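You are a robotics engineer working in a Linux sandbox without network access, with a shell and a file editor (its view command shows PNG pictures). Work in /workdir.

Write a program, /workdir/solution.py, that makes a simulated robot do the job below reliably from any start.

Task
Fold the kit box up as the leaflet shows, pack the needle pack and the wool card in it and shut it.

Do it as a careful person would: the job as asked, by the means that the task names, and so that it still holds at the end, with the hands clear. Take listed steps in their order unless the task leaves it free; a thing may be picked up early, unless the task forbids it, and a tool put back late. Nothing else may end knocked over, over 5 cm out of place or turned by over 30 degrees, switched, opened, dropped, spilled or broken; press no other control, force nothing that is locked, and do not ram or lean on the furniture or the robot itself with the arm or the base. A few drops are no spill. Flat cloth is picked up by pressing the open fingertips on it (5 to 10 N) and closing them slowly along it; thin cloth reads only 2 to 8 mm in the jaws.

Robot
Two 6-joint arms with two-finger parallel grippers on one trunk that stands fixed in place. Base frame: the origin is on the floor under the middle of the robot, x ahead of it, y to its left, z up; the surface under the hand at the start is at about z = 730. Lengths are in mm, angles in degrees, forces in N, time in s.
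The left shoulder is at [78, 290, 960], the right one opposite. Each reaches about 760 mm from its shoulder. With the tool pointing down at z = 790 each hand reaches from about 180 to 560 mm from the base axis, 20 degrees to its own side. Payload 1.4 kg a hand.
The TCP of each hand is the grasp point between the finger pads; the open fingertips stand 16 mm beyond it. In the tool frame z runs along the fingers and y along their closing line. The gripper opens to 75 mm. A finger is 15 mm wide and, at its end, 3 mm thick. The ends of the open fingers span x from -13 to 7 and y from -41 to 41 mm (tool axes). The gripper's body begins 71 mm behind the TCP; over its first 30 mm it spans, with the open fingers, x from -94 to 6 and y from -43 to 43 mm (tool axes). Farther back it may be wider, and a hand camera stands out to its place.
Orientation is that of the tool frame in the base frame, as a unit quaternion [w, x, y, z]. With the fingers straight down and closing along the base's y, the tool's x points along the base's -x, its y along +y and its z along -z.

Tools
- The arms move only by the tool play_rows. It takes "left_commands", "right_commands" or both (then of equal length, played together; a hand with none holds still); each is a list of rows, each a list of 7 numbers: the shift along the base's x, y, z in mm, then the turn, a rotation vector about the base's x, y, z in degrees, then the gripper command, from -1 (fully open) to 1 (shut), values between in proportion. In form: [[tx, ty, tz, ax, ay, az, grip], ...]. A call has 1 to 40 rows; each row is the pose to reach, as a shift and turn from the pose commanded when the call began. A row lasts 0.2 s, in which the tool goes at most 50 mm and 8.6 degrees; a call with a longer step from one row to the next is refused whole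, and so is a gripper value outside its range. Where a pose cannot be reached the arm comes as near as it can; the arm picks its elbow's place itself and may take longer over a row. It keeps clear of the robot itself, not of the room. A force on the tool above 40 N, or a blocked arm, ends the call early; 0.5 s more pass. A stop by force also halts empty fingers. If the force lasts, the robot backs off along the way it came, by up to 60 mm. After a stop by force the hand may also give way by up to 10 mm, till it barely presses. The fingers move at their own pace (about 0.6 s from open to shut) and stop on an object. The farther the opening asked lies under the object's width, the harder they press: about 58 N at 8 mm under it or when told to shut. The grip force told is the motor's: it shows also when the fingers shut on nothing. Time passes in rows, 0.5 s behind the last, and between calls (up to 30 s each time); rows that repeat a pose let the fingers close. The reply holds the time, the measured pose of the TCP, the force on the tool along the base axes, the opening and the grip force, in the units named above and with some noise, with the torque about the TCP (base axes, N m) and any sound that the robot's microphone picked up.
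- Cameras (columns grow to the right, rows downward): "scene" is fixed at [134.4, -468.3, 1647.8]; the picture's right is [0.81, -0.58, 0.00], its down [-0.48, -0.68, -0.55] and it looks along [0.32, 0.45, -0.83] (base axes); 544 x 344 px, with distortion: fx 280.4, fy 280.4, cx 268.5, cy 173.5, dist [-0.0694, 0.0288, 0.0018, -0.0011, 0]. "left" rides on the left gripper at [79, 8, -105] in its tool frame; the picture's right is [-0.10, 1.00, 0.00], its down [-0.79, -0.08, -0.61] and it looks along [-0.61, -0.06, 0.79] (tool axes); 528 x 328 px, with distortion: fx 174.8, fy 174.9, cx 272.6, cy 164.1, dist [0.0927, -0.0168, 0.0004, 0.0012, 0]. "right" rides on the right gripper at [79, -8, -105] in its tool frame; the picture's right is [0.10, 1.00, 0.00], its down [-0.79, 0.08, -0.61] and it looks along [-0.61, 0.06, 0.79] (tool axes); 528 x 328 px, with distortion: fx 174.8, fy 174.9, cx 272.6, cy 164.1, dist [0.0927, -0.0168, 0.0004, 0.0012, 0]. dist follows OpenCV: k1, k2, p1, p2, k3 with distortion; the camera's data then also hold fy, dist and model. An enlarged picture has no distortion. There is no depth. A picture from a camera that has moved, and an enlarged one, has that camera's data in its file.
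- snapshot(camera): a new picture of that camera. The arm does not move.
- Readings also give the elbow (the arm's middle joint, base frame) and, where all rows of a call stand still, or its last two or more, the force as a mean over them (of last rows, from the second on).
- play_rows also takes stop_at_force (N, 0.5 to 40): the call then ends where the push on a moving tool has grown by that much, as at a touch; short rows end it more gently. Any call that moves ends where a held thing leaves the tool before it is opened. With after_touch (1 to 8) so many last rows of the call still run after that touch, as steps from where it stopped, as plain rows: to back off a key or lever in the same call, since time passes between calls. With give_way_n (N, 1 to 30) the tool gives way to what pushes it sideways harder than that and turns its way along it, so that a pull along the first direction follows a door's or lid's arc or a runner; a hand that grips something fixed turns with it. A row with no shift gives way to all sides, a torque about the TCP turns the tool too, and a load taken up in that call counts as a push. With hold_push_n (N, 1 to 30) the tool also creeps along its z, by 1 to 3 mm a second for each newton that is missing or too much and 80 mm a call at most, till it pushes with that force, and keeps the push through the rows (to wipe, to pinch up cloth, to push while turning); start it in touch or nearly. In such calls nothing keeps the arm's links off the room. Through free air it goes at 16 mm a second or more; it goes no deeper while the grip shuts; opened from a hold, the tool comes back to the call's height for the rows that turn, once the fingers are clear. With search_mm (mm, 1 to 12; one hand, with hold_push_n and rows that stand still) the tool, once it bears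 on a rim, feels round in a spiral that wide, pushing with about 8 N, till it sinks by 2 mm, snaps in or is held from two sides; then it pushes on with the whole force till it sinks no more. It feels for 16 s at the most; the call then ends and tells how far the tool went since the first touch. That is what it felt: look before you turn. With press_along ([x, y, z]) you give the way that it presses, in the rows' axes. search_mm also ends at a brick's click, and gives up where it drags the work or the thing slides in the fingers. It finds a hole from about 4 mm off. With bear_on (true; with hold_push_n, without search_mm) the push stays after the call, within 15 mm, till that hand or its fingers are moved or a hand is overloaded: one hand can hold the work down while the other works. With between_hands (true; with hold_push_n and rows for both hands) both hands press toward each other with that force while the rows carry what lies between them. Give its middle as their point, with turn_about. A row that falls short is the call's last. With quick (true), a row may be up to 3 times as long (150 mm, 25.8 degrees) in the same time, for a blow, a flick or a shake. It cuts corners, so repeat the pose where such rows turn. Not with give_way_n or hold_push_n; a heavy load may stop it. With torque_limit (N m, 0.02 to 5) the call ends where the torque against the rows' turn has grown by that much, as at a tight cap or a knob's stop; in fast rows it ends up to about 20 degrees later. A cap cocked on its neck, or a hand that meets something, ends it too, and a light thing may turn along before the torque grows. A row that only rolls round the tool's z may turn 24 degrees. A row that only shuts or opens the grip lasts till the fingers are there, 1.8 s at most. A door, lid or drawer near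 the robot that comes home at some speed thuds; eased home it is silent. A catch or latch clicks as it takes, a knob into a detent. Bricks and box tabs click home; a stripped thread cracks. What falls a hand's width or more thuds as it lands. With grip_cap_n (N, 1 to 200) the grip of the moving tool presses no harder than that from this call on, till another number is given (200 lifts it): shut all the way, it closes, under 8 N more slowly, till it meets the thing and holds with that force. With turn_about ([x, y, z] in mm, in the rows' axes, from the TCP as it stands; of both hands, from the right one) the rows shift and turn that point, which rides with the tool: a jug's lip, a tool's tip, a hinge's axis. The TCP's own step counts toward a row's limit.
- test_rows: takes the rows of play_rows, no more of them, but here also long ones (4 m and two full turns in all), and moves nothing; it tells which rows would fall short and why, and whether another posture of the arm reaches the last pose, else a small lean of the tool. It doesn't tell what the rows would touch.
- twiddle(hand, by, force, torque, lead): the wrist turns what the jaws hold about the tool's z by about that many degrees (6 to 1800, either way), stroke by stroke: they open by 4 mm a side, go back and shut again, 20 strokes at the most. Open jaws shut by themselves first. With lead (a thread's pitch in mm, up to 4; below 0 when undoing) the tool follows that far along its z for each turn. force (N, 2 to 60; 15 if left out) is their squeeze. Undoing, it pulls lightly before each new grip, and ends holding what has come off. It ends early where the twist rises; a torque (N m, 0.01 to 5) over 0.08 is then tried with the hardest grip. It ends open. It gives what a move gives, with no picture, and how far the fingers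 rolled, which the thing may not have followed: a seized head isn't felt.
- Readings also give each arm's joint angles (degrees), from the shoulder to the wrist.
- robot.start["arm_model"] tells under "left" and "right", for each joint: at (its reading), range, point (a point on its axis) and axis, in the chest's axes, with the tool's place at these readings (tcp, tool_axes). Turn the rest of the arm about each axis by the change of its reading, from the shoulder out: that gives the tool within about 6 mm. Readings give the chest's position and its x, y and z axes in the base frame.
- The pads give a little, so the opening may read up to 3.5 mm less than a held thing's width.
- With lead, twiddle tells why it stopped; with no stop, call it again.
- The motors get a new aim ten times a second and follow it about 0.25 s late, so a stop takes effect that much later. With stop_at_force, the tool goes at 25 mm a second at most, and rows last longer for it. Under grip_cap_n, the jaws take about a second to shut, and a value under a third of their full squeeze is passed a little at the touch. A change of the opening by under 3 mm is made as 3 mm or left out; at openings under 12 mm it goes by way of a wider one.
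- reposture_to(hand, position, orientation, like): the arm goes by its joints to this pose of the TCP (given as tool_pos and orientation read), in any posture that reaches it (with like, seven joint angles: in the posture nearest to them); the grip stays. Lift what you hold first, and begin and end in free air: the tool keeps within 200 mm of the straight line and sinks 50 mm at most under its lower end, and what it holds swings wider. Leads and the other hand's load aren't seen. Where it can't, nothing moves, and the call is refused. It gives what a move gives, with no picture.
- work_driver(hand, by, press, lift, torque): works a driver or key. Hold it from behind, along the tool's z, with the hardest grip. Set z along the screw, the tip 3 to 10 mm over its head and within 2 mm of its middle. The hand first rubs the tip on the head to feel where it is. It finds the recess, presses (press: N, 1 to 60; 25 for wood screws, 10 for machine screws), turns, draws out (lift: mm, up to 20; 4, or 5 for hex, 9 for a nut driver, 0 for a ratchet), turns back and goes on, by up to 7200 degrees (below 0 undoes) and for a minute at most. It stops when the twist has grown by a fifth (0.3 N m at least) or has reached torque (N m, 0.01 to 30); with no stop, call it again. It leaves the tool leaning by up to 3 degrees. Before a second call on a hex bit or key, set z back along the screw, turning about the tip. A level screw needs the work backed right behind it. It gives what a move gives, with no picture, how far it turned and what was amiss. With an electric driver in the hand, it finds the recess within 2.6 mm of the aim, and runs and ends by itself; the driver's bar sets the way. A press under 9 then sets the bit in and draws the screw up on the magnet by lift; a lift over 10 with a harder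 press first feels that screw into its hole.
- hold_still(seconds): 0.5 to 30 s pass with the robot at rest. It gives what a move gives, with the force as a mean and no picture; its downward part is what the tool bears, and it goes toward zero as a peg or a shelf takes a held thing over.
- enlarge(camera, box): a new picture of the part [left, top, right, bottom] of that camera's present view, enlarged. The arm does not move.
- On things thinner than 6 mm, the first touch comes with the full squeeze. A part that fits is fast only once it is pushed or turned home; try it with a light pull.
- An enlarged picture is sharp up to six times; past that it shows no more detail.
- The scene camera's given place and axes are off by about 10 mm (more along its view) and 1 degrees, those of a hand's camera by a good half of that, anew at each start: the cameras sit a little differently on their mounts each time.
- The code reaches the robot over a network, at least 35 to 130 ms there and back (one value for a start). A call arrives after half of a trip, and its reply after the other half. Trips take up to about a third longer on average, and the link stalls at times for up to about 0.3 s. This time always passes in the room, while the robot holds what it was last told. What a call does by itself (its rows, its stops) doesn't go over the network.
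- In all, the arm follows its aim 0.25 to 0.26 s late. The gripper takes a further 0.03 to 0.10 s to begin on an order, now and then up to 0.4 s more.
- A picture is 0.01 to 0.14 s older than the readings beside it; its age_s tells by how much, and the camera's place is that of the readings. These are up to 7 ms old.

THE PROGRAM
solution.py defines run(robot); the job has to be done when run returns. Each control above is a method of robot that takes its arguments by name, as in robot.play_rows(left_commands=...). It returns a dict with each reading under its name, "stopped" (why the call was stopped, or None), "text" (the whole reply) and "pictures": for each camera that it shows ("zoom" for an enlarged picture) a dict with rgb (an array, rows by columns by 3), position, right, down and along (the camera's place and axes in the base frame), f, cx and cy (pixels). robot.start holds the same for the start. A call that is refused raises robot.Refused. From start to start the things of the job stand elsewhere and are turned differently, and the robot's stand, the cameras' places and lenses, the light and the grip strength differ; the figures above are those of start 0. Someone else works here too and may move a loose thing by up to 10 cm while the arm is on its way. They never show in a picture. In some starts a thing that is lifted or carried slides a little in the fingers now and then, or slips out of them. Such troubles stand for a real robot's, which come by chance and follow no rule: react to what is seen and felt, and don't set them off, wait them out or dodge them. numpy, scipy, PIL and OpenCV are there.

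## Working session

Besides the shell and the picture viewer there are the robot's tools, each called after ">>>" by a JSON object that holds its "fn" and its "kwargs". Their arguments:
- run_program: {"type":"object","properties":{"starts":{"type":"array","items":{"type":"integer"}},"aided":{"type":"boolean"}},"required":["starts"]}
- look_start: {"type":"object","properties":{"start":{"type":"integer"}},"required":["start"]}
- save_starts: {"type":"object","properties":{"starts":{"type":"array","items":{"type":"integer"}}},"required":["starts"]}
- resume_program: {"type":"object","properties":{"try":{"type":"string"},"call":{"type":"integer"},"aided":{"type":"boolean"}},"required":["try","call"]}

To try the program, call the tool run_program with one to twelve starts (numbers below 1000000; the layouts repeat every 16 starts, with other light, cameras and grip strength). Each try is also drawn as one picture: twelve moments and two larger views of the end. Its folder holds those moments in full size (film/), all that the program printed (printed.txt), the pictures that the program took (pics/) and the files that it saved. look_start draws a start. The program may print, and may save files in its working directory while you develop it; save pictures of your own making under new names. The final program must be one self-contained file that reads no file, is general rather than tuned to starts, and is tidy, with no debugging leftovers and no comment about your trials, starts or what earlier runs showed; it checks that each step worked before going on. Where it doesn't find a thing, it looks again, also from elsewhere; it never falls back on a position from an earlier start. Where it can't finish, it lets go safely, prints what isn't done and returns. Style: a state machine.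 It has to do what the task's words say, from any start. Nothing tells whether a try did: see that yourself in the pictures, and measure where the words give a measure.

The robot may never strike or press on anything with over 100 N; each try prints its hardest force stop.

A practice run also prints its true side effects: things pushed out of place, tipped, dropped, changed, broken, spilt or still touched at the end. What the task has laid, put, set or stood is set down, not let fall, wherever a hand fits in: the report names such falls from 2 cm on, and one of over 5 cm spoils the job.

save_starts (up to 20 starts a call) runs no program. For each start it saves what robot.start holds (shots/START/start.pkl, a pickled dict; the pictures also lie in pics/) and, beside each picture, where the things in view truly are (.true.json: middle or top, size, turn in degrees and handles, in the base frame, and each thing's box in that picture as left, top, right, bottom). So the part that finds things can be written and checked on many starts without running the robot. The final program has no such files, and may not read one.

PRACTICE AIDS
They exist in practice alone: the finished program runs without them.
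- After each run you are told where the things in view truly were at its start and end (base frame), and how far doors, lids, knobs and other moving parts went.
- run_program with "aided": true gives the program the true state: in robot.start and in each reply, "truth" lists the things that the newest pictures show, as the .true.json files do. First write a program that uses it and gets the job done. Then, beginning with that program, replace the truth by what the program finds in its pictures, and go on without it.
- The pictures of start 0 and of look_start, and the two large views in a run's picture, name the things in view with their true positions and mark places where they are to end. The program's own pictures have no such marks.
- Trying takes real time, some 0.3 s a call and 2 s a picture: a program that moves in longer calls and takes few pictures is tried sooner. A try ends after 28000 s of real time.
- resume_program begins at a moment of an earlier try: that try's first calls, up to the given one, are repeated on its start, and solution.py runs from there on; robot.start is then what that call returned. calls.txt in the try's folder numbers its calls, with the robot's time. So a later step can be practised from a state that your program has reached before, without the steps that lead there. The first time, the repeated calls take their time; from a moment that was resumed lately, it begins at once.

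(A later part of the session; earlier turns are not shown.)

```bash
cd /workdir && ls && wc -l src/* dev/common.py && cat src/a_geom.py src/b_arm.py
```

```text
__pycache__
cal.pkl
cal2.pkl
dev
geo.py
go.sh
last.sh
lg.sh
log.txt
mk.sh
mock.py
mont.py
pics
rs.sh
runs
shots
solution.py
src
start0
t.py
t2.py
t3.py
t4.py
t5.py
t6.py
t7.py
t8.py
t9.py
v
  137 src/a_geom.py
  185 src/b_arm.py
  105 src/c_box.py
  199 src/d_see.py
   64 src/dev.py
  245 src/e_ops.py
  143 dev/common.py
 1078 total
import re

import cv2
import numpy as np
from scipy.ndimage import map_coordinates
from scipy.optimize import least_squares
from scipy.spatial.transform import Rotation

X, Y, Z = np.eye(3)
DOWN = np.diag([-1.0, 1.0, -1.0])
TABLE = 730.0
HANDS = ("left", "right")


class Trouble(Exception):
    """A step cannot be done or has not worked."""


# ---------------------------------------------------------------- geometry

def vec(*values):
    return np.array(values, float)


def unit(v):
    return np.asarray(v, float) / np.linalg.norm(v)


def turn(rotvec):
    """Rotation matrix of a rotation vector in degrees."""
    x, y, z = np.radians(rotvec)
    angle = np.sqrt(x * x + y * y + z * z)
    if angle < 1e-12:
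        return np.eye(3)
    k = np.array([[0, -z, y], [z, 0, -x], [-y, x, 0]]) / angle
    return np.eye(3) + np.sin(angle) * k + (1 - np.cos(angle)) * k @ k


def rotvec(R):
    return np.degrees(Rotation.from_matrix(R).as_rotvec())


def tool_axes(along, camera_side):
    """Tool orientation with the fingers along one direction and the camera's side toward another."""
    z = unit(along)
    x = unit(camera_side - z * (camera_side @ z))
    return np.column_stack([x, np.cross(z, x), z])


def cosd(angle):
    return np.cos(np.radians(angle))


def sind(angle):
    return np.sin(np.radians(angle))


def heading(angle):
    return vec(np.cos(np.radians(angle)), np.sin(np.radians(angle)), 0)


def wrapped(angle):
    return (angle + 180) % 360 - 180


# ---------------------------------------------------------------- arm kinematics

JOINT_RANGE = vec([-148, 173], [-88, 118], [2, 175], [-88, 88], [2, 178], [-118, 118])
UPPER_ARM, FOREARM, FOREARM_BEND, WRIST_LINK = 264.0, 252.24, 13.76, 73.5
WRIST_IN_TOOL = vec(-44, 0, -166.5)
STIFFNESS = vec(70, 68, 68, 9.6, 9.6, 9.6)          # N m per radian
FRICTION_LAG = vec(0.15, 0.65, 0.55, 0.4, 0.38, 0.35)  # degrees
BASE_PLAY = 0.13                                   # degrees, in the first joint


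def arm_foot(hand):
    return vec(60, 300 if hand == "left" else -300, 960)


def forward(hand, q):
    """Tool pose and the points shoulder, elbow, first and second wrist joint."""
    sign = -1 if hand == "left" else 1
    out = heading(sign * q[0])

    def link(angle):
        return out * np.sin(np.radians(angle)) + Z * np.cos(np.radians(angle))

    pitch = q[1] + q[2] + q[3]
    shoulder = arm_foot(hand) + 20 * out
    elbow = shoulder + UPPER_ARM * link(q[1])
    wrist = elbow + FOREARM * link(q[1] + q[2] - FOREARM_BEND)
    centre = wrist + WRIST_LINK * link(pitch)
    axis = link(pitch - 90)
    R = np.column_stack([-axis, vec(-out[1], out[0], 0), link(pitch)])
    R = turn(axis * sign * (90 - q[4])) @ R @ turn(Z * sign * q[5])
    return centre - R @ WRIST_IN_TOOL, R, (shoulder, elbow, wrist, centre)


def inverse(hand, p, R):
    """Joint angles for a tool pose, and the room left to the nearest limit (degrees or mm)."""
    sign = -1 if hand == "left" else 1
    centre = p + R @ WRIST_IN_TOOL - arm_foot(hand)
    swing = np.degrees(np.arctan2(centre[1], centre[0]))
    out = heading(swing)

    def link(angle):
        return out * np.sin(np.radians(angle)) + Z * np.cos(np.radians(angle))

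    z = R[:, 2]
    pitch = np.degrees(np.arctan2(z @ out, z[2])) % 360
    wrist = centre - WRIST_LINK * link(pitch) - 20 * out
    reach = np.linalg.norm(wrist)
    bend = np.arccos(np.clip((reach ** 2 - UPPER_ARM ** 2 - FOREARM ** 2) / (2 * UPPER_ARM * FOREARM), -1, 1))
    q2 = np.degrees(np.arctan2(wrist @ out, wrist[2])
                    - np.arctan2(FOREARM * np.sin(bend), UPPER_ARM + FOREARM * np.cos(bend)))
    q3 = np.degrees(bend) + FOREARM_BEND
    axis = link(pitch - 90)
    side = np.degrees(np.arctan2(np.cross(link(pitch), z) @ axis, link(pitch) @ z))
    roll = (turn(axis * side) @ np.column_stack([-axis, vec(-out[1], out[0], 0), link(pitch)])).T @ R
    q = vec(sign * swing, q2, q3, pitch - q2 - q3, 90 - sign * side,
            sign * np.degrees(np.arctan2(roll[1, 0], roll[0, 0])))
    return q, min(np.min(q - JOINT_RANGE[:, 0]), np.min(JOINT_RANGE[:, 1] - q), UPPER_ARM + FOREARM - reach)


def torques(hand, q, point, force):
    """Joint torques (N m) with which a point of the tool exerts a force."""
    def place(angles):
        p, R, _ = forward(hand, angles)
        return p + R @ point

    here = place(q)
    return vec(*[(place(q + 0.01 * e) - here) @ force for e in np.eye(6)]) / np.radians(0.01) / 1000


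def read_pose(reply, hand):
    w, x, y, z = reply[hand + "_orientation"]
    return vec(*reply[hand + "_tool_pos"]), Rotation.from_quat([x, y, z, w]).as_matrix()


# ---------------------------------------------------------------- motion

TIP = vec(0, 0, 16)
OPEN = 75.0


class Aim:
    """A true pose for one point of the tool, an opening, and a force to exert with that point."""

    def __init__(self, place, R, width=None, point=TIP, force=(0, 0, 0)):
        self.place, self.R, self.width = np.asarray(place, float), R, width
        self.point, self.force = np.asarray(point, float), np.asarray(force, float)

    @property
    def tcp(self):
        return self.place - self.R @ self.point

    def but(self, shift=(0, 0, 0), **changes):
        new = Aim(**{**vars(self), **changes})
        new.place = new.place + shift
        return new

    def about(self, point):
        return self.but(place=self.tcp + self.R @ point, point=point)

    def steps_to(self, goal, stride, swing):
        start = self.about(goal.point)
        rotation = rotvec(goal.R @ start.R.T)
        count = int(np.ceil(max(np.linalg.norm(goal.place - start.place) / stride, np.linalg.norm(rotation) / swing,
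                                np.linalg.norm(goal.force - start.force) / 5, 1e-6)))
        width = start.width if goal.width is None else goal.width
        return [Aim(start.place + (goal.place - start.place) * t, turn(rotation * t) @ start.R, width, goal.point,
                    start.force + (goal.force - start.force) * t) for t in np.arange(1, count + 1) / count]


class Arm:
    """One arm: how its readings relate to the truth, and what it was last told."""

    def __init__(self, hand, reply):
        self.hand = hand
        self.errors = np.zeros(18)   # joint zeros, the foot's shift and turn, the camera's shift and turn
        self.command = read_pose(reply, hand)
        self.q = inverse(hand, *self.command)[0]
        self.play = 0.0
        self.drift = np.zeros(6)
        self.trim = np.zeros(6)
        self.read(reply)
        self.aim = Aim(*self.pose(), self.width, np.zeros(3))

    def read(self, reply):
        self.reading = read_pose(reply, self.hand)
        q = inverse(self.hand, *self.reading)[0]
        self.play = np.clip(self.play + (q[0] - self.q[0]) / BASE_PLAY, -1, 1)
        self.q, self.width = q, float(reply[self.hand + "_width"])
        self.force = vec(*reply.get(self.hand + "_mean force", reply[self.hand + "_force"]))

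    def true_pose(self, q, play, errors):
        p, R, _ = forward(self.hand, q + errors[:6] - BASE_PLAY * play * np.eye(6)[0])
        foot, tilt = arm_foot(self.hand), turn(errors[9:12])
        return foot + errors[6:9] + tilt @ (p - foot), tilt @ R

    def pose(self):
        return self.true_pose(self.q, self.play, self.errors)

    def place(self, point=TIP):
        p, R = self.pose()
        return p + R @ point

    def joints(self, aim):
        foot, tilt = arm_foot(self.hand), turn(self.errors[9:12])
        q, room = inverse(self.hand, foot + tilt.T @ (aim.tcp - foot - self.errors[6:9]), tilt.T @ aim.R)
        q = q - self.errors[:6]
        return q, min(room, np.min(q - JOINT_RANGE[:, 0]), np.min(JOINT_RANGE[:, 1] - q))

    def room(self, aims):
        return min(self.joints(aim)[1] for aim in aims)

    def path(self, aims, stride=30, swing=6):
        steps = [self.aim]
        for aim in aims:
            steps += steps[-1].steps_to(aim, stride, swing)
        return steps[1:]

    def order(self, aim):
        """The pose to command so that friction and the soft joints leave the tool at the aim."""
        q = self.joints(aim)[0]
        self.drift = np.clip(self.drift + (q - self.joints(self.aim)[0]) / 0.15, -1, 1)
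        self.aim = aim
        lead = FRICTION_LAG * self.drift + self.trim
        lead[0] += BASE_PLAY * self.drift[0]
        if aim.force.any():
            lead += np.degrees(torques(self.hand, q, aim.point, aim.force) / STIFFNESS)
        return forward(self.hand, q + lead)[:2]

    def miss(self):
        p, R = self.pose()
        return self.aim.place - p - R @ self.aim.point, rotvec(self.aim.R @ R.T)

    def correct(self):
        lag = self.joints(self.aim)[0] - self.q
        lag[0] += BASE_PLAY * self.play
        off = abs(lag) > vec(0.07, 0.08, 0.1, 0.2, 0.2, 0.3)
        self.drift[off] = np.sign(lag[off])
        self.trim[off] = np.clip(self.trim + lag, -2.5, 2.5)[off]


class Body:
    """Both arms, moved along true poses."""

    def __init__(self, robot):
        self.robot = robot
        self.arms = {hand: Arm(hand, robot.start) for hand in HANDS}
        self.reply = robot.start
        self.carrying = False

    def take(self, reply):
        self.reply = reply
        for arm in self.arms.values():
            arm.read(reply)
        return reply

    def move(self, hand, *aims, **options):
        return self.move_both({hand: aims}, **options)

    def move_both(self, aims, stride=30, swing=6, **options):
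        """Play the ways; False if the robot stopped on them."""
        paths = {hand: self.arms[hand].path(way, stride, swing) for hand, way in aims.items()}
        for hand, path in paths.items():
            if self.arms[hand].room(path) < 0.5:
                log([(a.place, self.arms[hand].joints(a)[0]) for a in path if self.arms[hand].room([a]) < .5][0])
                raise Trouble(f"the {hand} hand cannot reach a pose that it needs")
        count = max(map(len, paths.values()))
        for first in range(0, count, 20):
            if not self.play({hand: [path[min(i, len(path) - 1)] for i in range(first, min(first + 20, count))]
                              for hand, path in paths.items()}, options):
                return False
        return True

    def play(self, paths, options):
        arms = [self.arms[hand] for hand in paths]
        poses, steps_done = [[arm.command for arm in arms]], []
        rows = {arm.hand + "_commands": [] for arm in arms}
        for index, aims in enumerate(zip(*paths.values())):
            goals = [arm.order(aim) for arm, aim in zip(arms, aims)]
            steps = [(p - p0, rotvec(R @ R0.T)) for (p0, R0), (p, R) in zip(poses[-1], goals)]
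            parts = 1 + int(max(max(np.linalg.norm(d) / 48, np.linalg.norm(r) / 8.4) for d, r in steps))
            for t in np.arange(1, parts + 1) / parts:
                steps_done.append(index)
                for arm, (p0, R0), (d, r) in zip(arms, poses[-1], steps):
                    row = [*(p0 + d * t - arm.command[0]), *rotvec(turn(r * t) @ R0 @ arm.command[1].T),
                           np.clip(1 - 2 * arm.aim.width / OPEN, -1, 1)]
                    rows[arm.hand + "_commands"].append([float(v) for v in row])
            poses.append(goals)
        reply = self.take(self.robot.play_rows(**rows, **options))
        stopped = reply["stopped"] or ""
        short = "approached as far as" in reply["text"]
        for arm, goal in zip(arms, poses[-1]):
            arm.command = arm.reading if stopped or short else goal
        if "left the tool" in stopped and not self.carrying:
            row = re.search(r"row (\d+)", stopped)
            first = steps_done[min(int(row.group(1)), len(steps_done)) - 1] if row else -1
            return self.play({hand: path[first:] for hand, path in paths.items()}, options)
        if stopped or short:
            for arm in arms:
                arm.aim = Aim(*arm.pose(), arm.aim.width, np.zeros(3))
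                arm.drift[:] = arm.trim[:] = 0
        return not (stopped or short)

    def settle(self, *hands, within=1.0):
        """Work off what the tool trails its aim by, in free air."""
        for _ in range(4):
            late = [self.arms[hand] for hand in hands
                    if any(np.linalg.norm(m) > within * k for m, k in zip(self.arms[hand].miss(), (1, 0.8)))]
            if not late:
                return
            for arm in late:
                arm.correct()
            self.play({arm.hand: [arm.aim] for arm in late}, {})

    def grip(self, hand, width, cap=None):
        options = {} if cap is None else {"grip_cap_n": cap}
        self.move(hand, self.arms[hand].aim.but(width=width), **options)
        return self.arms[hand].width
```

```bash
cd /workdir && cat src/c_box.py src/e_ops.py
```

```text
# ---------------------------------------------------------------- the box

CARD = 3.0


def mirrored(outline):
    return [(-u, v) for u, v in outline[::-1]]


_SIDE = [(86.5, -73.4), (137.5, -73.4), (137.5, 73.4), (86.5, 73.4)]
_FRONT_EAR = [(89.8, -132.3), (126, -132.3), (135.7, -113), (135.7, -73.4), (89.8, -73.4)]
_BACK_EAR = [(90, 73.4), (136, 73.4), (136, 111.3), (125.7, 131), (90, 131)]
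_WING = [(82, 133.5), (83.3, 133.5), (91.3, 135.4), (99.5, 141), (107.6, 150.4), (116.6, 163.8), (125.3, 180.3),
         (125.6, 246.6), (82, 263.4)]
_INNER = [(30, -182), (32, -184.9), (63.5, -184.9), (65, -182), (80.5, -182), (83.8, -134.5)]

# name: parent, a point on the crease, the way out from the crease, outline; all on the flat blank,
# with u across it and v toward the lid
PANELS = {
    "floor": (None, (0, 0), (0, 1), [(-86.5, -76.5), (86.5, -76.5), (86.5, 76.5), (-86.5, 76.5)]),
    "left side": ("floor", (-86.5, 0), (-1, 0), mirrored(_SIDE)),
    "right side": ("floor", (86.5, 0), (1, 0), _SIDE),
    "left front ear": ("left side", (-113, -73.4), (0, -1), mirrored(_FRONT_EAR)),
    "right front ear": ("right side", (113, -73.4), (0, -1), _FRONT_EAR),
    "left back ear": ("left side", (-113, 73.4), (0, 1), mirrored(_BACK_EAR)),
    "right back ear": ("right side", (113, 73.4), (0, 1), _BACK_EAR),
    "front wall": ("floor", (0, -76.5), (0, -1), [(-88.2, -127.5), (88.2, -127.5), (88.2, -76.5), (-88.2, -76.5)]),
    "wall top": ("front wall", (0, -127.5), (0, -1),
                 [(-84.2, -134.5), (84.2, -134.5), (84.2, -127.5), (-84.2, -127.5)]),
    "inner wall": ("wall top", (0, -134.5), (0, -1), _INNER + mirrored(_INNER)),
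    "back wall": ("floor", (0, 76.5), (0, 1), [(-86.5, 76.5), (86.5, 76.5), (86.5, 127.5), (-86.5, 127.5)]),
    "lid": ("back wall", (0, 127.5), (0, 1), [(-83.3, 127.5), (83.3, 127.5), (83.3, 270.5), (-83.3, 270.5)]),
    "left lid wing": ("lid", (-82, 213), (-1, 0), mirrored(_WING)),
    "right lid wing": ("lid", (82, 213), (1, 0), _WING),
    "lid flap": ("lid", (0, 270.5), (0, 1), [(-77.4, 270.5), (77.4, 270.5), (66, 312.5), (-66, 312.5)]),
}
CREASES = list(PANELS)[1:]


class Crease:
    """A crease in space: a point on it, the way its flap would lie unfolded, and its parent's inner normal."""

    def __init__(self, point, out, up, length, angle):
        self.point, self.out, self.up, self.length, self.angle = point, out, up, length, angle

    def radial(self, angle):
        return self.out * cosd(angle) + self.up * sind(angle)

    def normal(self, angle):
        return self.up * cosd(angle) - self.out * sind(angle)

    def at(self, angle, radius):
        return self.point + radius * self.radial(angle)

    def angle_of(self, place):
        return np.degrees(np.arctan2((place - self.point) @ self.up, (place - self.point) @ self.out)) % 360


class Box:
    """Where the blank lies and how far each crease is folded."""

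    def __init__(self, x, y, yaw, angles=None):
        self.x, self.y, self.yaw = x, y, yaw
        self.angles = dict(angles or {name: 0.0 for name in CREASES})

    def but(self, angles):
        return Box(self.x, self.y, self.yaw, {**self.angles, **angles})

    @property
    def back(self):
        return heading(self.yaw + 90)

    @property
    def away(self):
        return heading(self.yaw) * np.sign(cosd(self.yaw))

    def place(self, away, back, up=0.0):
        return vec(self.x, self.y, TABLE + up) + away * self.away + back * self.back

    def frames(self):
        """For each panel the turn and shift that take flat blank points (u, v, 0) into the base frame."""
        frames = {}
        for name, (parent, point, (du, dv), _) in PANELS.items():
            if parent is None:
                frames[name] = turn(Z * self.yaw), vec(self.x, self.y, TABLE + CARD / 2)
                continue
            R, t = frames[parent]
            fold, pivot = turn(vec(dv, -du, 0) * self.angles[name]), vec(*point, 0)
            frames[name] = R @ fold, t + R @ (pivot - fold @ pivot)
        return frames

    def crease(self, name, shift=(0, 0, 0)):
        parent, point, out, outline = PANELS[name]
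        R, t = self.frames()[parent]
        length = 47.5 if name == "inner wall" else max((vec(*corner) - point) @ out for corner in outline)
        return Crease(t + R @ vec(*point, 0) + shift, R @ vec(*out, 0), R[:, 2], length, self.angles[name])

    def flap(self, name, shift=(0, 0, 0)):
        """A level crease, with its flap's angle counted from the table."""
        crease, out = self.crease(name, shift), turn(Z * self.yaw) @ vec(*PANELS[name][2], 0)
        radial = crease.radial(crease.angle)
        slope = (np.degrees(np.arctan2(radial[2], radial @ out)) + 30) % 360 - 30
        return Crease(crease.point, out, Z, crease.length, slope)


# ---------------------------------------------------------------- handling the card

def fingertip(R, toward, width):
    """The tool point at the end of the pad of the finger that lies toward a direction."""
    return vec(0, np.sign(R[:, 1] @ toward) * width / 2, 16)


def leaning(camera_side, lean, toward=None):
    """The tool pointing down, with its wrist leant toward a direction (by default the camera's side)."""
    toward = camera_side if toward is None else toward
    return turn(np.cross(Z, toward) * lean) @ tool_axes(-Z, camera_side)


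def astride(crease, roll, tilt, camera_side):
    """The tool with its jaws across a crease, leant out over the flap by roll and along the crease by tilt."""
    along = np.cross(Z, crease.out)
    return turn(along * roll) @ leaning(along * np.sign(along @ camera_side), tilt)


def lowest(R, width):
    """The lowest corner of the fingertips."""
    return min((vec(x, y, 16) for x in (-6, 6) for y in (-width / 2 - 3, width / 2 + 3)), key=lambda p: R[2] @ p)


def bulk(hand, aim):
    """Balls (x, y, z, radius) that cover the hand and the forearm."""
    half = aim.width / 2
    tool = [(x, side * y, z, radius) for side in (1, -1) for x, y, z, radius in (
        (0, half + 2, 10, 7), (-10, half + 4, -12, 16), (-14, half + 10, -48, 22), (-50, half + 10, -48, 22),
        (-18, 25, -86, 30), (-70, 25, -86, 32))]
    tool = vec(*tool, (-44, 0, -125, 38), (79, 0, -105, 25), (40, 0, -100, 12))
    tool[:, :3] = aim.tcp + tool[:, :3] @ aim.R.T
    _, elbow, wrist, centre = forward(hand, inverse(hand, aim.tcp, aim.R)[0])[2]
    return vec(*tool, (*centre, 70), (*wrist, 68), *[(*(wrist + (elbow - wrist) * t), 50) for t in (0.3, 0.6, 1)])


def gap(one, two):
    return np.min(np.linalg.norm(one[:, None, :3] - two[:, :3], axis=2) - one[:, None, 3] - two[:, 3])


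def other(hand):
    return HANDS[1 - HANDS.index(hand)]


class Hands(Body):
    def travel(self, hand, aim, height=TABLE + 110):
        """Up, across by the joints, and down to an aim."""
        arm = self.arms[hand]
        arm.trim[:] = 0
        here = arm.aim.about(aim.point).but(force=(0, 0, 0))
        start, end = (a.but(Z * max(0, height - a.place[2])) for a in (here, aim))
        q0, q1 = arm.joints(start)[0], arm.joints(end)[0]
        way = [start]
        for t in np.linspace(0, 1, int(abs(q1 - q0).max() / 12) + 2)[1:-1]:
            step = Aim(*arm.true_pose(q0 + (q1 - q0) * t, 0, arm.errors), aim.width, np.zeros(3)).about(aim.point)
            way.append(step.but(Z * max(0, min(start.place[2], end.place[2]) - step.place[2])))
        self.move(hand, *way, end, aim, stride=40, swing=7)

    def press(self, hand, aim, force):
        """Come down on the card and bear on it."""
        self.travel(hand, aim.but(8 * Z))
        self.settle(hand, within=2)
        self.move(hand, aim.but(-3 * Z), aim.but(force=-force * Z), stride=6)

    def lift(self, hand, by=40):
        arm = self.arms[hand]
        self.move(hand, arm.aim.but(force=(0, 0, 0)), arm.aim.but(by * Z, force=(0, 0, 0)))

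    def work(self, hand, *aims, stride=10, swing=6, **options):
        """Move one hand while the other, which holds the box down, takes up its push."""
        hold, path = self.arms[other(hand)].aim, self.arms[hand].path(aims, stride, swing)
        counter = [hold.but(force=(*-0.7 * aim.force[:2], hold.force[2])) for aim in path]
        return self.move_both({hand: path, other(hand): counter}, stride=50, swing=9, **options)

    def best_hold(self, hand, places, work):
        """The way to bear on one of these places that keeps the hand farthest from the other one's work."""
        busy = np.vstack([bulk(other(hand), aim) for aim in work])
        home = np.degrees(np.arctan2(*(arm_foot(hand) - places[0])[1::-1]))
        options = []
        for place in places:
            for side in range(-90, 91, 30):
                for lean in (0, 15, 30):
                    R = leaning(heading(home + side), lean)
                    aim = Aim(place, R, 0, vec(6 * (lean > 0), 0, 16))
                    room = self.arms[hand].room([aim, aim.but(90 * Z)])
                    if room > 8:
                        options.append((min(gap(bulk(hand, aim), busy), 60) + 0.3 * min(room, 30), aim))
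        score, aim = max(options, key=lambda option: option[0])
        log('hold', hand, round(score), (aim.place - self.c0) @ self.B, aim.R[:, 2])
        return aim

    def prise(self, hand, crease, side, tilt, start, roll, wait=1):
        """Pinch a low flap between its edge and its crease, and roll it up. True if it came along."""
        arm = self.arms[hand]
        inward, corner = -crease.out, vec(6 * np.sign(tilt), 0, 0)
        span = crease.length * cosd(start) + 6
        R = astride(crease, 3, tilt, side)
        inner = Aim(crease.point + 8 * inward + CARD / 2 * Z, R, span + 10, fingertip(R, inward, span + 10) + corner)
        self.travel(hand, inner.but(6 * Z), TABLE + 25 + crease.length * sind(start))
        self.settle(hand, within=1.2)
        self.move(hand, inner.but(-3 * Z), inner.but(force=-2 * Z), stride=6)
        self.move(hand, arm.aim.about(TIP + corner).but(width=span, force=-2 * Z), grip_cap_n=16)
        pivot = arm.aim.about(fingertip(R, inward, span - 4) + corner).but(force=-24 * Z)
        self.move(hand, pivot.about(TIP + corner))
        before = self.grip(hand, 0)
        self.move(hand, pivot.but(R=astride(crease, -roll, tilt, side), width=0))
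        self.take(self.robot.hold_still(seconds=wait))
        rep(self, hand, f'rolled from {before}')
        held = arm.width > before - 10
        self.move(hand, arm.aim.but(force=-3 * Z), arm.aim.but(6 * Z, force=(0, 0, 0), width=OPEN))
        self.move(hand, inner.but(45 * Z, width=OPEN))
        return held

    def along_flap(self, crease, side, tilt, angle, depth, width=0, force=(0, 0, 0)):
        return Aim(crease.at(angle, crease.length - depth), astride(crease, 90 - angle, tilt, side), width,
                   TIP + vec(6 * np.sign(tilt), 0, 0), force)

    def seize(self, hand, crease, side, tilt, start, slope, depth=22):
        """Take a flap by its faces, which turns it to the slope of the fingers. Gives how deep it is held."""
        arm = self.arms[hand]
        edge = crease.at(start, crease.length) - CARD / 2 * crease.normal(start)
        along, across = crease.radial(slope), crease.normal(slope)
        reach = (edge - crease.point) @ along
        overlap = min(max(depth - crease.length + reach, 15), (edge[2] - TABLE - 2) / sind(slope))
        half = overlap * np.tan(np.radians(slope - start)) / 2
        first = self.along_flap(crease, side, tilt, slope, depth).but(
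            place=edge - overlap * along + half * across, width=2 * abs(half) + 22)
        self.travel(hand, first.but((overlap + 8) * along), edge[2] + 15)
        self.settle(hand, within=2)
        self.move(hand, first, stride=12)
        self.settle(hand, within=1.2)
        self.grip(hand, 0, cap=20)
        rep(self, hand, 'closed')
        depth = overlap
        if arm.width < 5:
            depth = crease.length - (arm.place(first.point)[2] - crease.point[2]) / sind(slope)
            depth = np.clip(depth, overlap - 4, overlap + 12)
        self.move(hand, self.along_flap(crease, side, tilt, slope, depth), stride=10, grip_cap_n=200)
        rep(self, hand, f'seized {depth:.0f}')
        return depth

    def twist(self, hand, crease, side, tilt, depth, start, end, force=2):
        angles = np.linspace(start, end, int(abs(end - start) / 6) + 2)[1:]
        self.move(hand, *[self.along_flap(crease, side, tilt, angle, depth, force=-force * Z) for angle in angles])
        rep(self, hand, f'twisted {end}')

    def let_go(self, hand, width=30, by=45):
        arm = self.arms[hand]
        self.move(hand, arm.aim.but(force=(0, 0, 0), width=width))
        self.move(hand, arm.aim.but(-by * arm.aim.R[:, 2]))
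        log('  free', tstr(self.reply))

    def wait(self, seconds):
        while seconds > 0:
            self.take(self.robot.hold_still(seconds=min(seconds, 30)))
            seconds -= 30

    def ear_way(self, hand, box, name, end=157):
        """The poses that take an ear from above and turn it in, with the camera on the side that suits the arm."""
        side, start = PANELS[name][0], box.angles[name]
        box = box.but({side: np.clip(box.angles[side], 80, 89)})
        crease, axis = box.crease(name), box.crease(side).radial(box.angles[side])
        ways = []
        for ahead in range(0, 61, 10):
            for facing, radius in ((-1, 43), (1, 47)):
                way = [Aim(crease.at(angle, radius) + 6 * axis, tool_axes(-axis, facing * crease.radial(angle)), 0)
                       for angle in np.linspace(start + ahead, end, 16)]
                aside = max(0, crease.length * sind(ahead) - 22)
                ways.append([way[0].but(-aside * crease.normal(start + ahead), width=min(40 + ahead, OPEN))] + way)
        return max(ways, key=lambda way: min(self.arms[hand].room(way), 4))

    def fold_ear(self, hand, way, wait):
        self.travel(hand, way[0].but(-28 * way[0].R[:, 2]), TABLE + 75)
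        self.settle(hand, within=2)
        self.move(hand, way[0], stride=14)
        self.move(hand, way[1].but(width=12))
        self.grip(hand, 0, cap=30)
        rep(self, hand, 'ear closed')
        self.move(hand, *way[1:], swing=8)
        self.wait(wait)
        rep(self, hand, 'ear in')
        turned = [np.linalg.norm(rotvec(aim.R @ way[-1].R.T)) for aim in way]
        self.move(hand, *[aim for aim, angle in zip(way[::-1], turned[::-1]) if angle < 68], swing=8)
        self.let_go(hand, 20, 35)

    def follow(self, hand, flaps, side, tilt, depth, force=2):
        self.move(hand, *[self.along_flap(flap, side, tilt, flap.angle, depth, force=-force * Z) for flap in flaps])
        rep(self, hand, f'followed {flaps[-1].angle:.0f}')

    def pull_way(self, box, shift, depth, slope):
        """Holding the inner wall, draw the front wall up against the ears."""
        way, start = [], box.angles["front wall"]
        for t in np.linspace(0, 1, 13)[1:]:
            angle = start + (90 - start) * t
            folded = box.but({"front wall": angle})
            inner = folded.flap("inner wall", shift)
            R = astride(inner, (90 - slope) * (1 - t) - 10 * t, 0, -box.away)
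            wall = folded.flap("front wall")
            way.append(Aim(inner.point, R, 0, TIP + (inner.length - depth) * Z,
                           (0.5 + 4.3 * t) * wall.normal(angle) - 3.5 * (1 - t) * wall.radial(angle)))
        return way

    def roll_over(self, box, shift):
        """The ways that cup the hinge and carry it over the ears, and that squeeze the inner wall home."""
        rest, slope = box.angles["front wall"], box.flap("inner wall").angle
        inward, way = box.back, []

        def touches(front, total, low, high):
            folded = box.but({"front wall": front, "wall top": 10, "inner wall": total - front - 10})
            wall, inner = folded.flap("front wall", shift), folded.flap("inner wall", shift)
            return (wall.at(front, low) - CARD / 2 * wall.normal(front),
                    inner.at(total, high) - CARD / 2 * inner.normal(total), inner)

        for t in np.linspace(0, 1, 7):
            total = slope + (152 - slope) * t
            _, touch, inner = touches(rest + (60 - rest) * t, total, 0, 28 + 3 * t)
            R = astride(inner, 45, 0, -box.away)
            way.append(Aim(touch, R, 42, fingertip(R, inward, 44), 1.8 * t * inner.normal(total)))
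        for front, push in ((68, 2), (76, 3.3), (84, 4.5)):
            touch, _, inner = touches(front, 165, 36, 0)
            way.append(Aim(touch, R, 42, fingertip(R, -inward, 42), push * inward - 1.5 * Z))
        squeeze = []
        for front, total, push, down in ((84, 180, 4, 3), (84, 200, 4.6, 3.5), (84, 220, 5.2, 3.5), (85, 240, 5.8, 3),
                                         (86, 255, 6.2, 2)):
            back, touch, inner = touches(front, total, 34, 28)
            across = touch - back
            lean = max(0, np.degrees(np.arctan2(across[2], across @ inward)))
            squeeze.append(Aim((back + touch) / 2, astride(inner, lean, 0, -box.away), np.linalg.norm(across),
                               force=push * inward - down * Z))
        return way, squeeze

    def sweep_way(self, flap, side, end, depth=11):
        """With the back of the shut fingers, turn a standing flap over by its edge, then by its face."""
        R, way = astride(flap, 0, 0, side), []
        for angle in np.linspace(flap.angle, end, 14):
            if angle < 90:
                point, radius = fingertip(R, -flap.out, 10) - depth * Z, flap.length
            else:
                point, radius = fingertip(R, -flap.out, 7), flap.length - depth
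            moment = min(4 * (angle - flap.angle), 35 + 1.65 * angle)
            way.append(Aim(flap.at(angle, radius) - CARD / 2 * flap.normal(angle), R, 0, point,
                           moment / radius * flap.normal(angle)))
        return way
```

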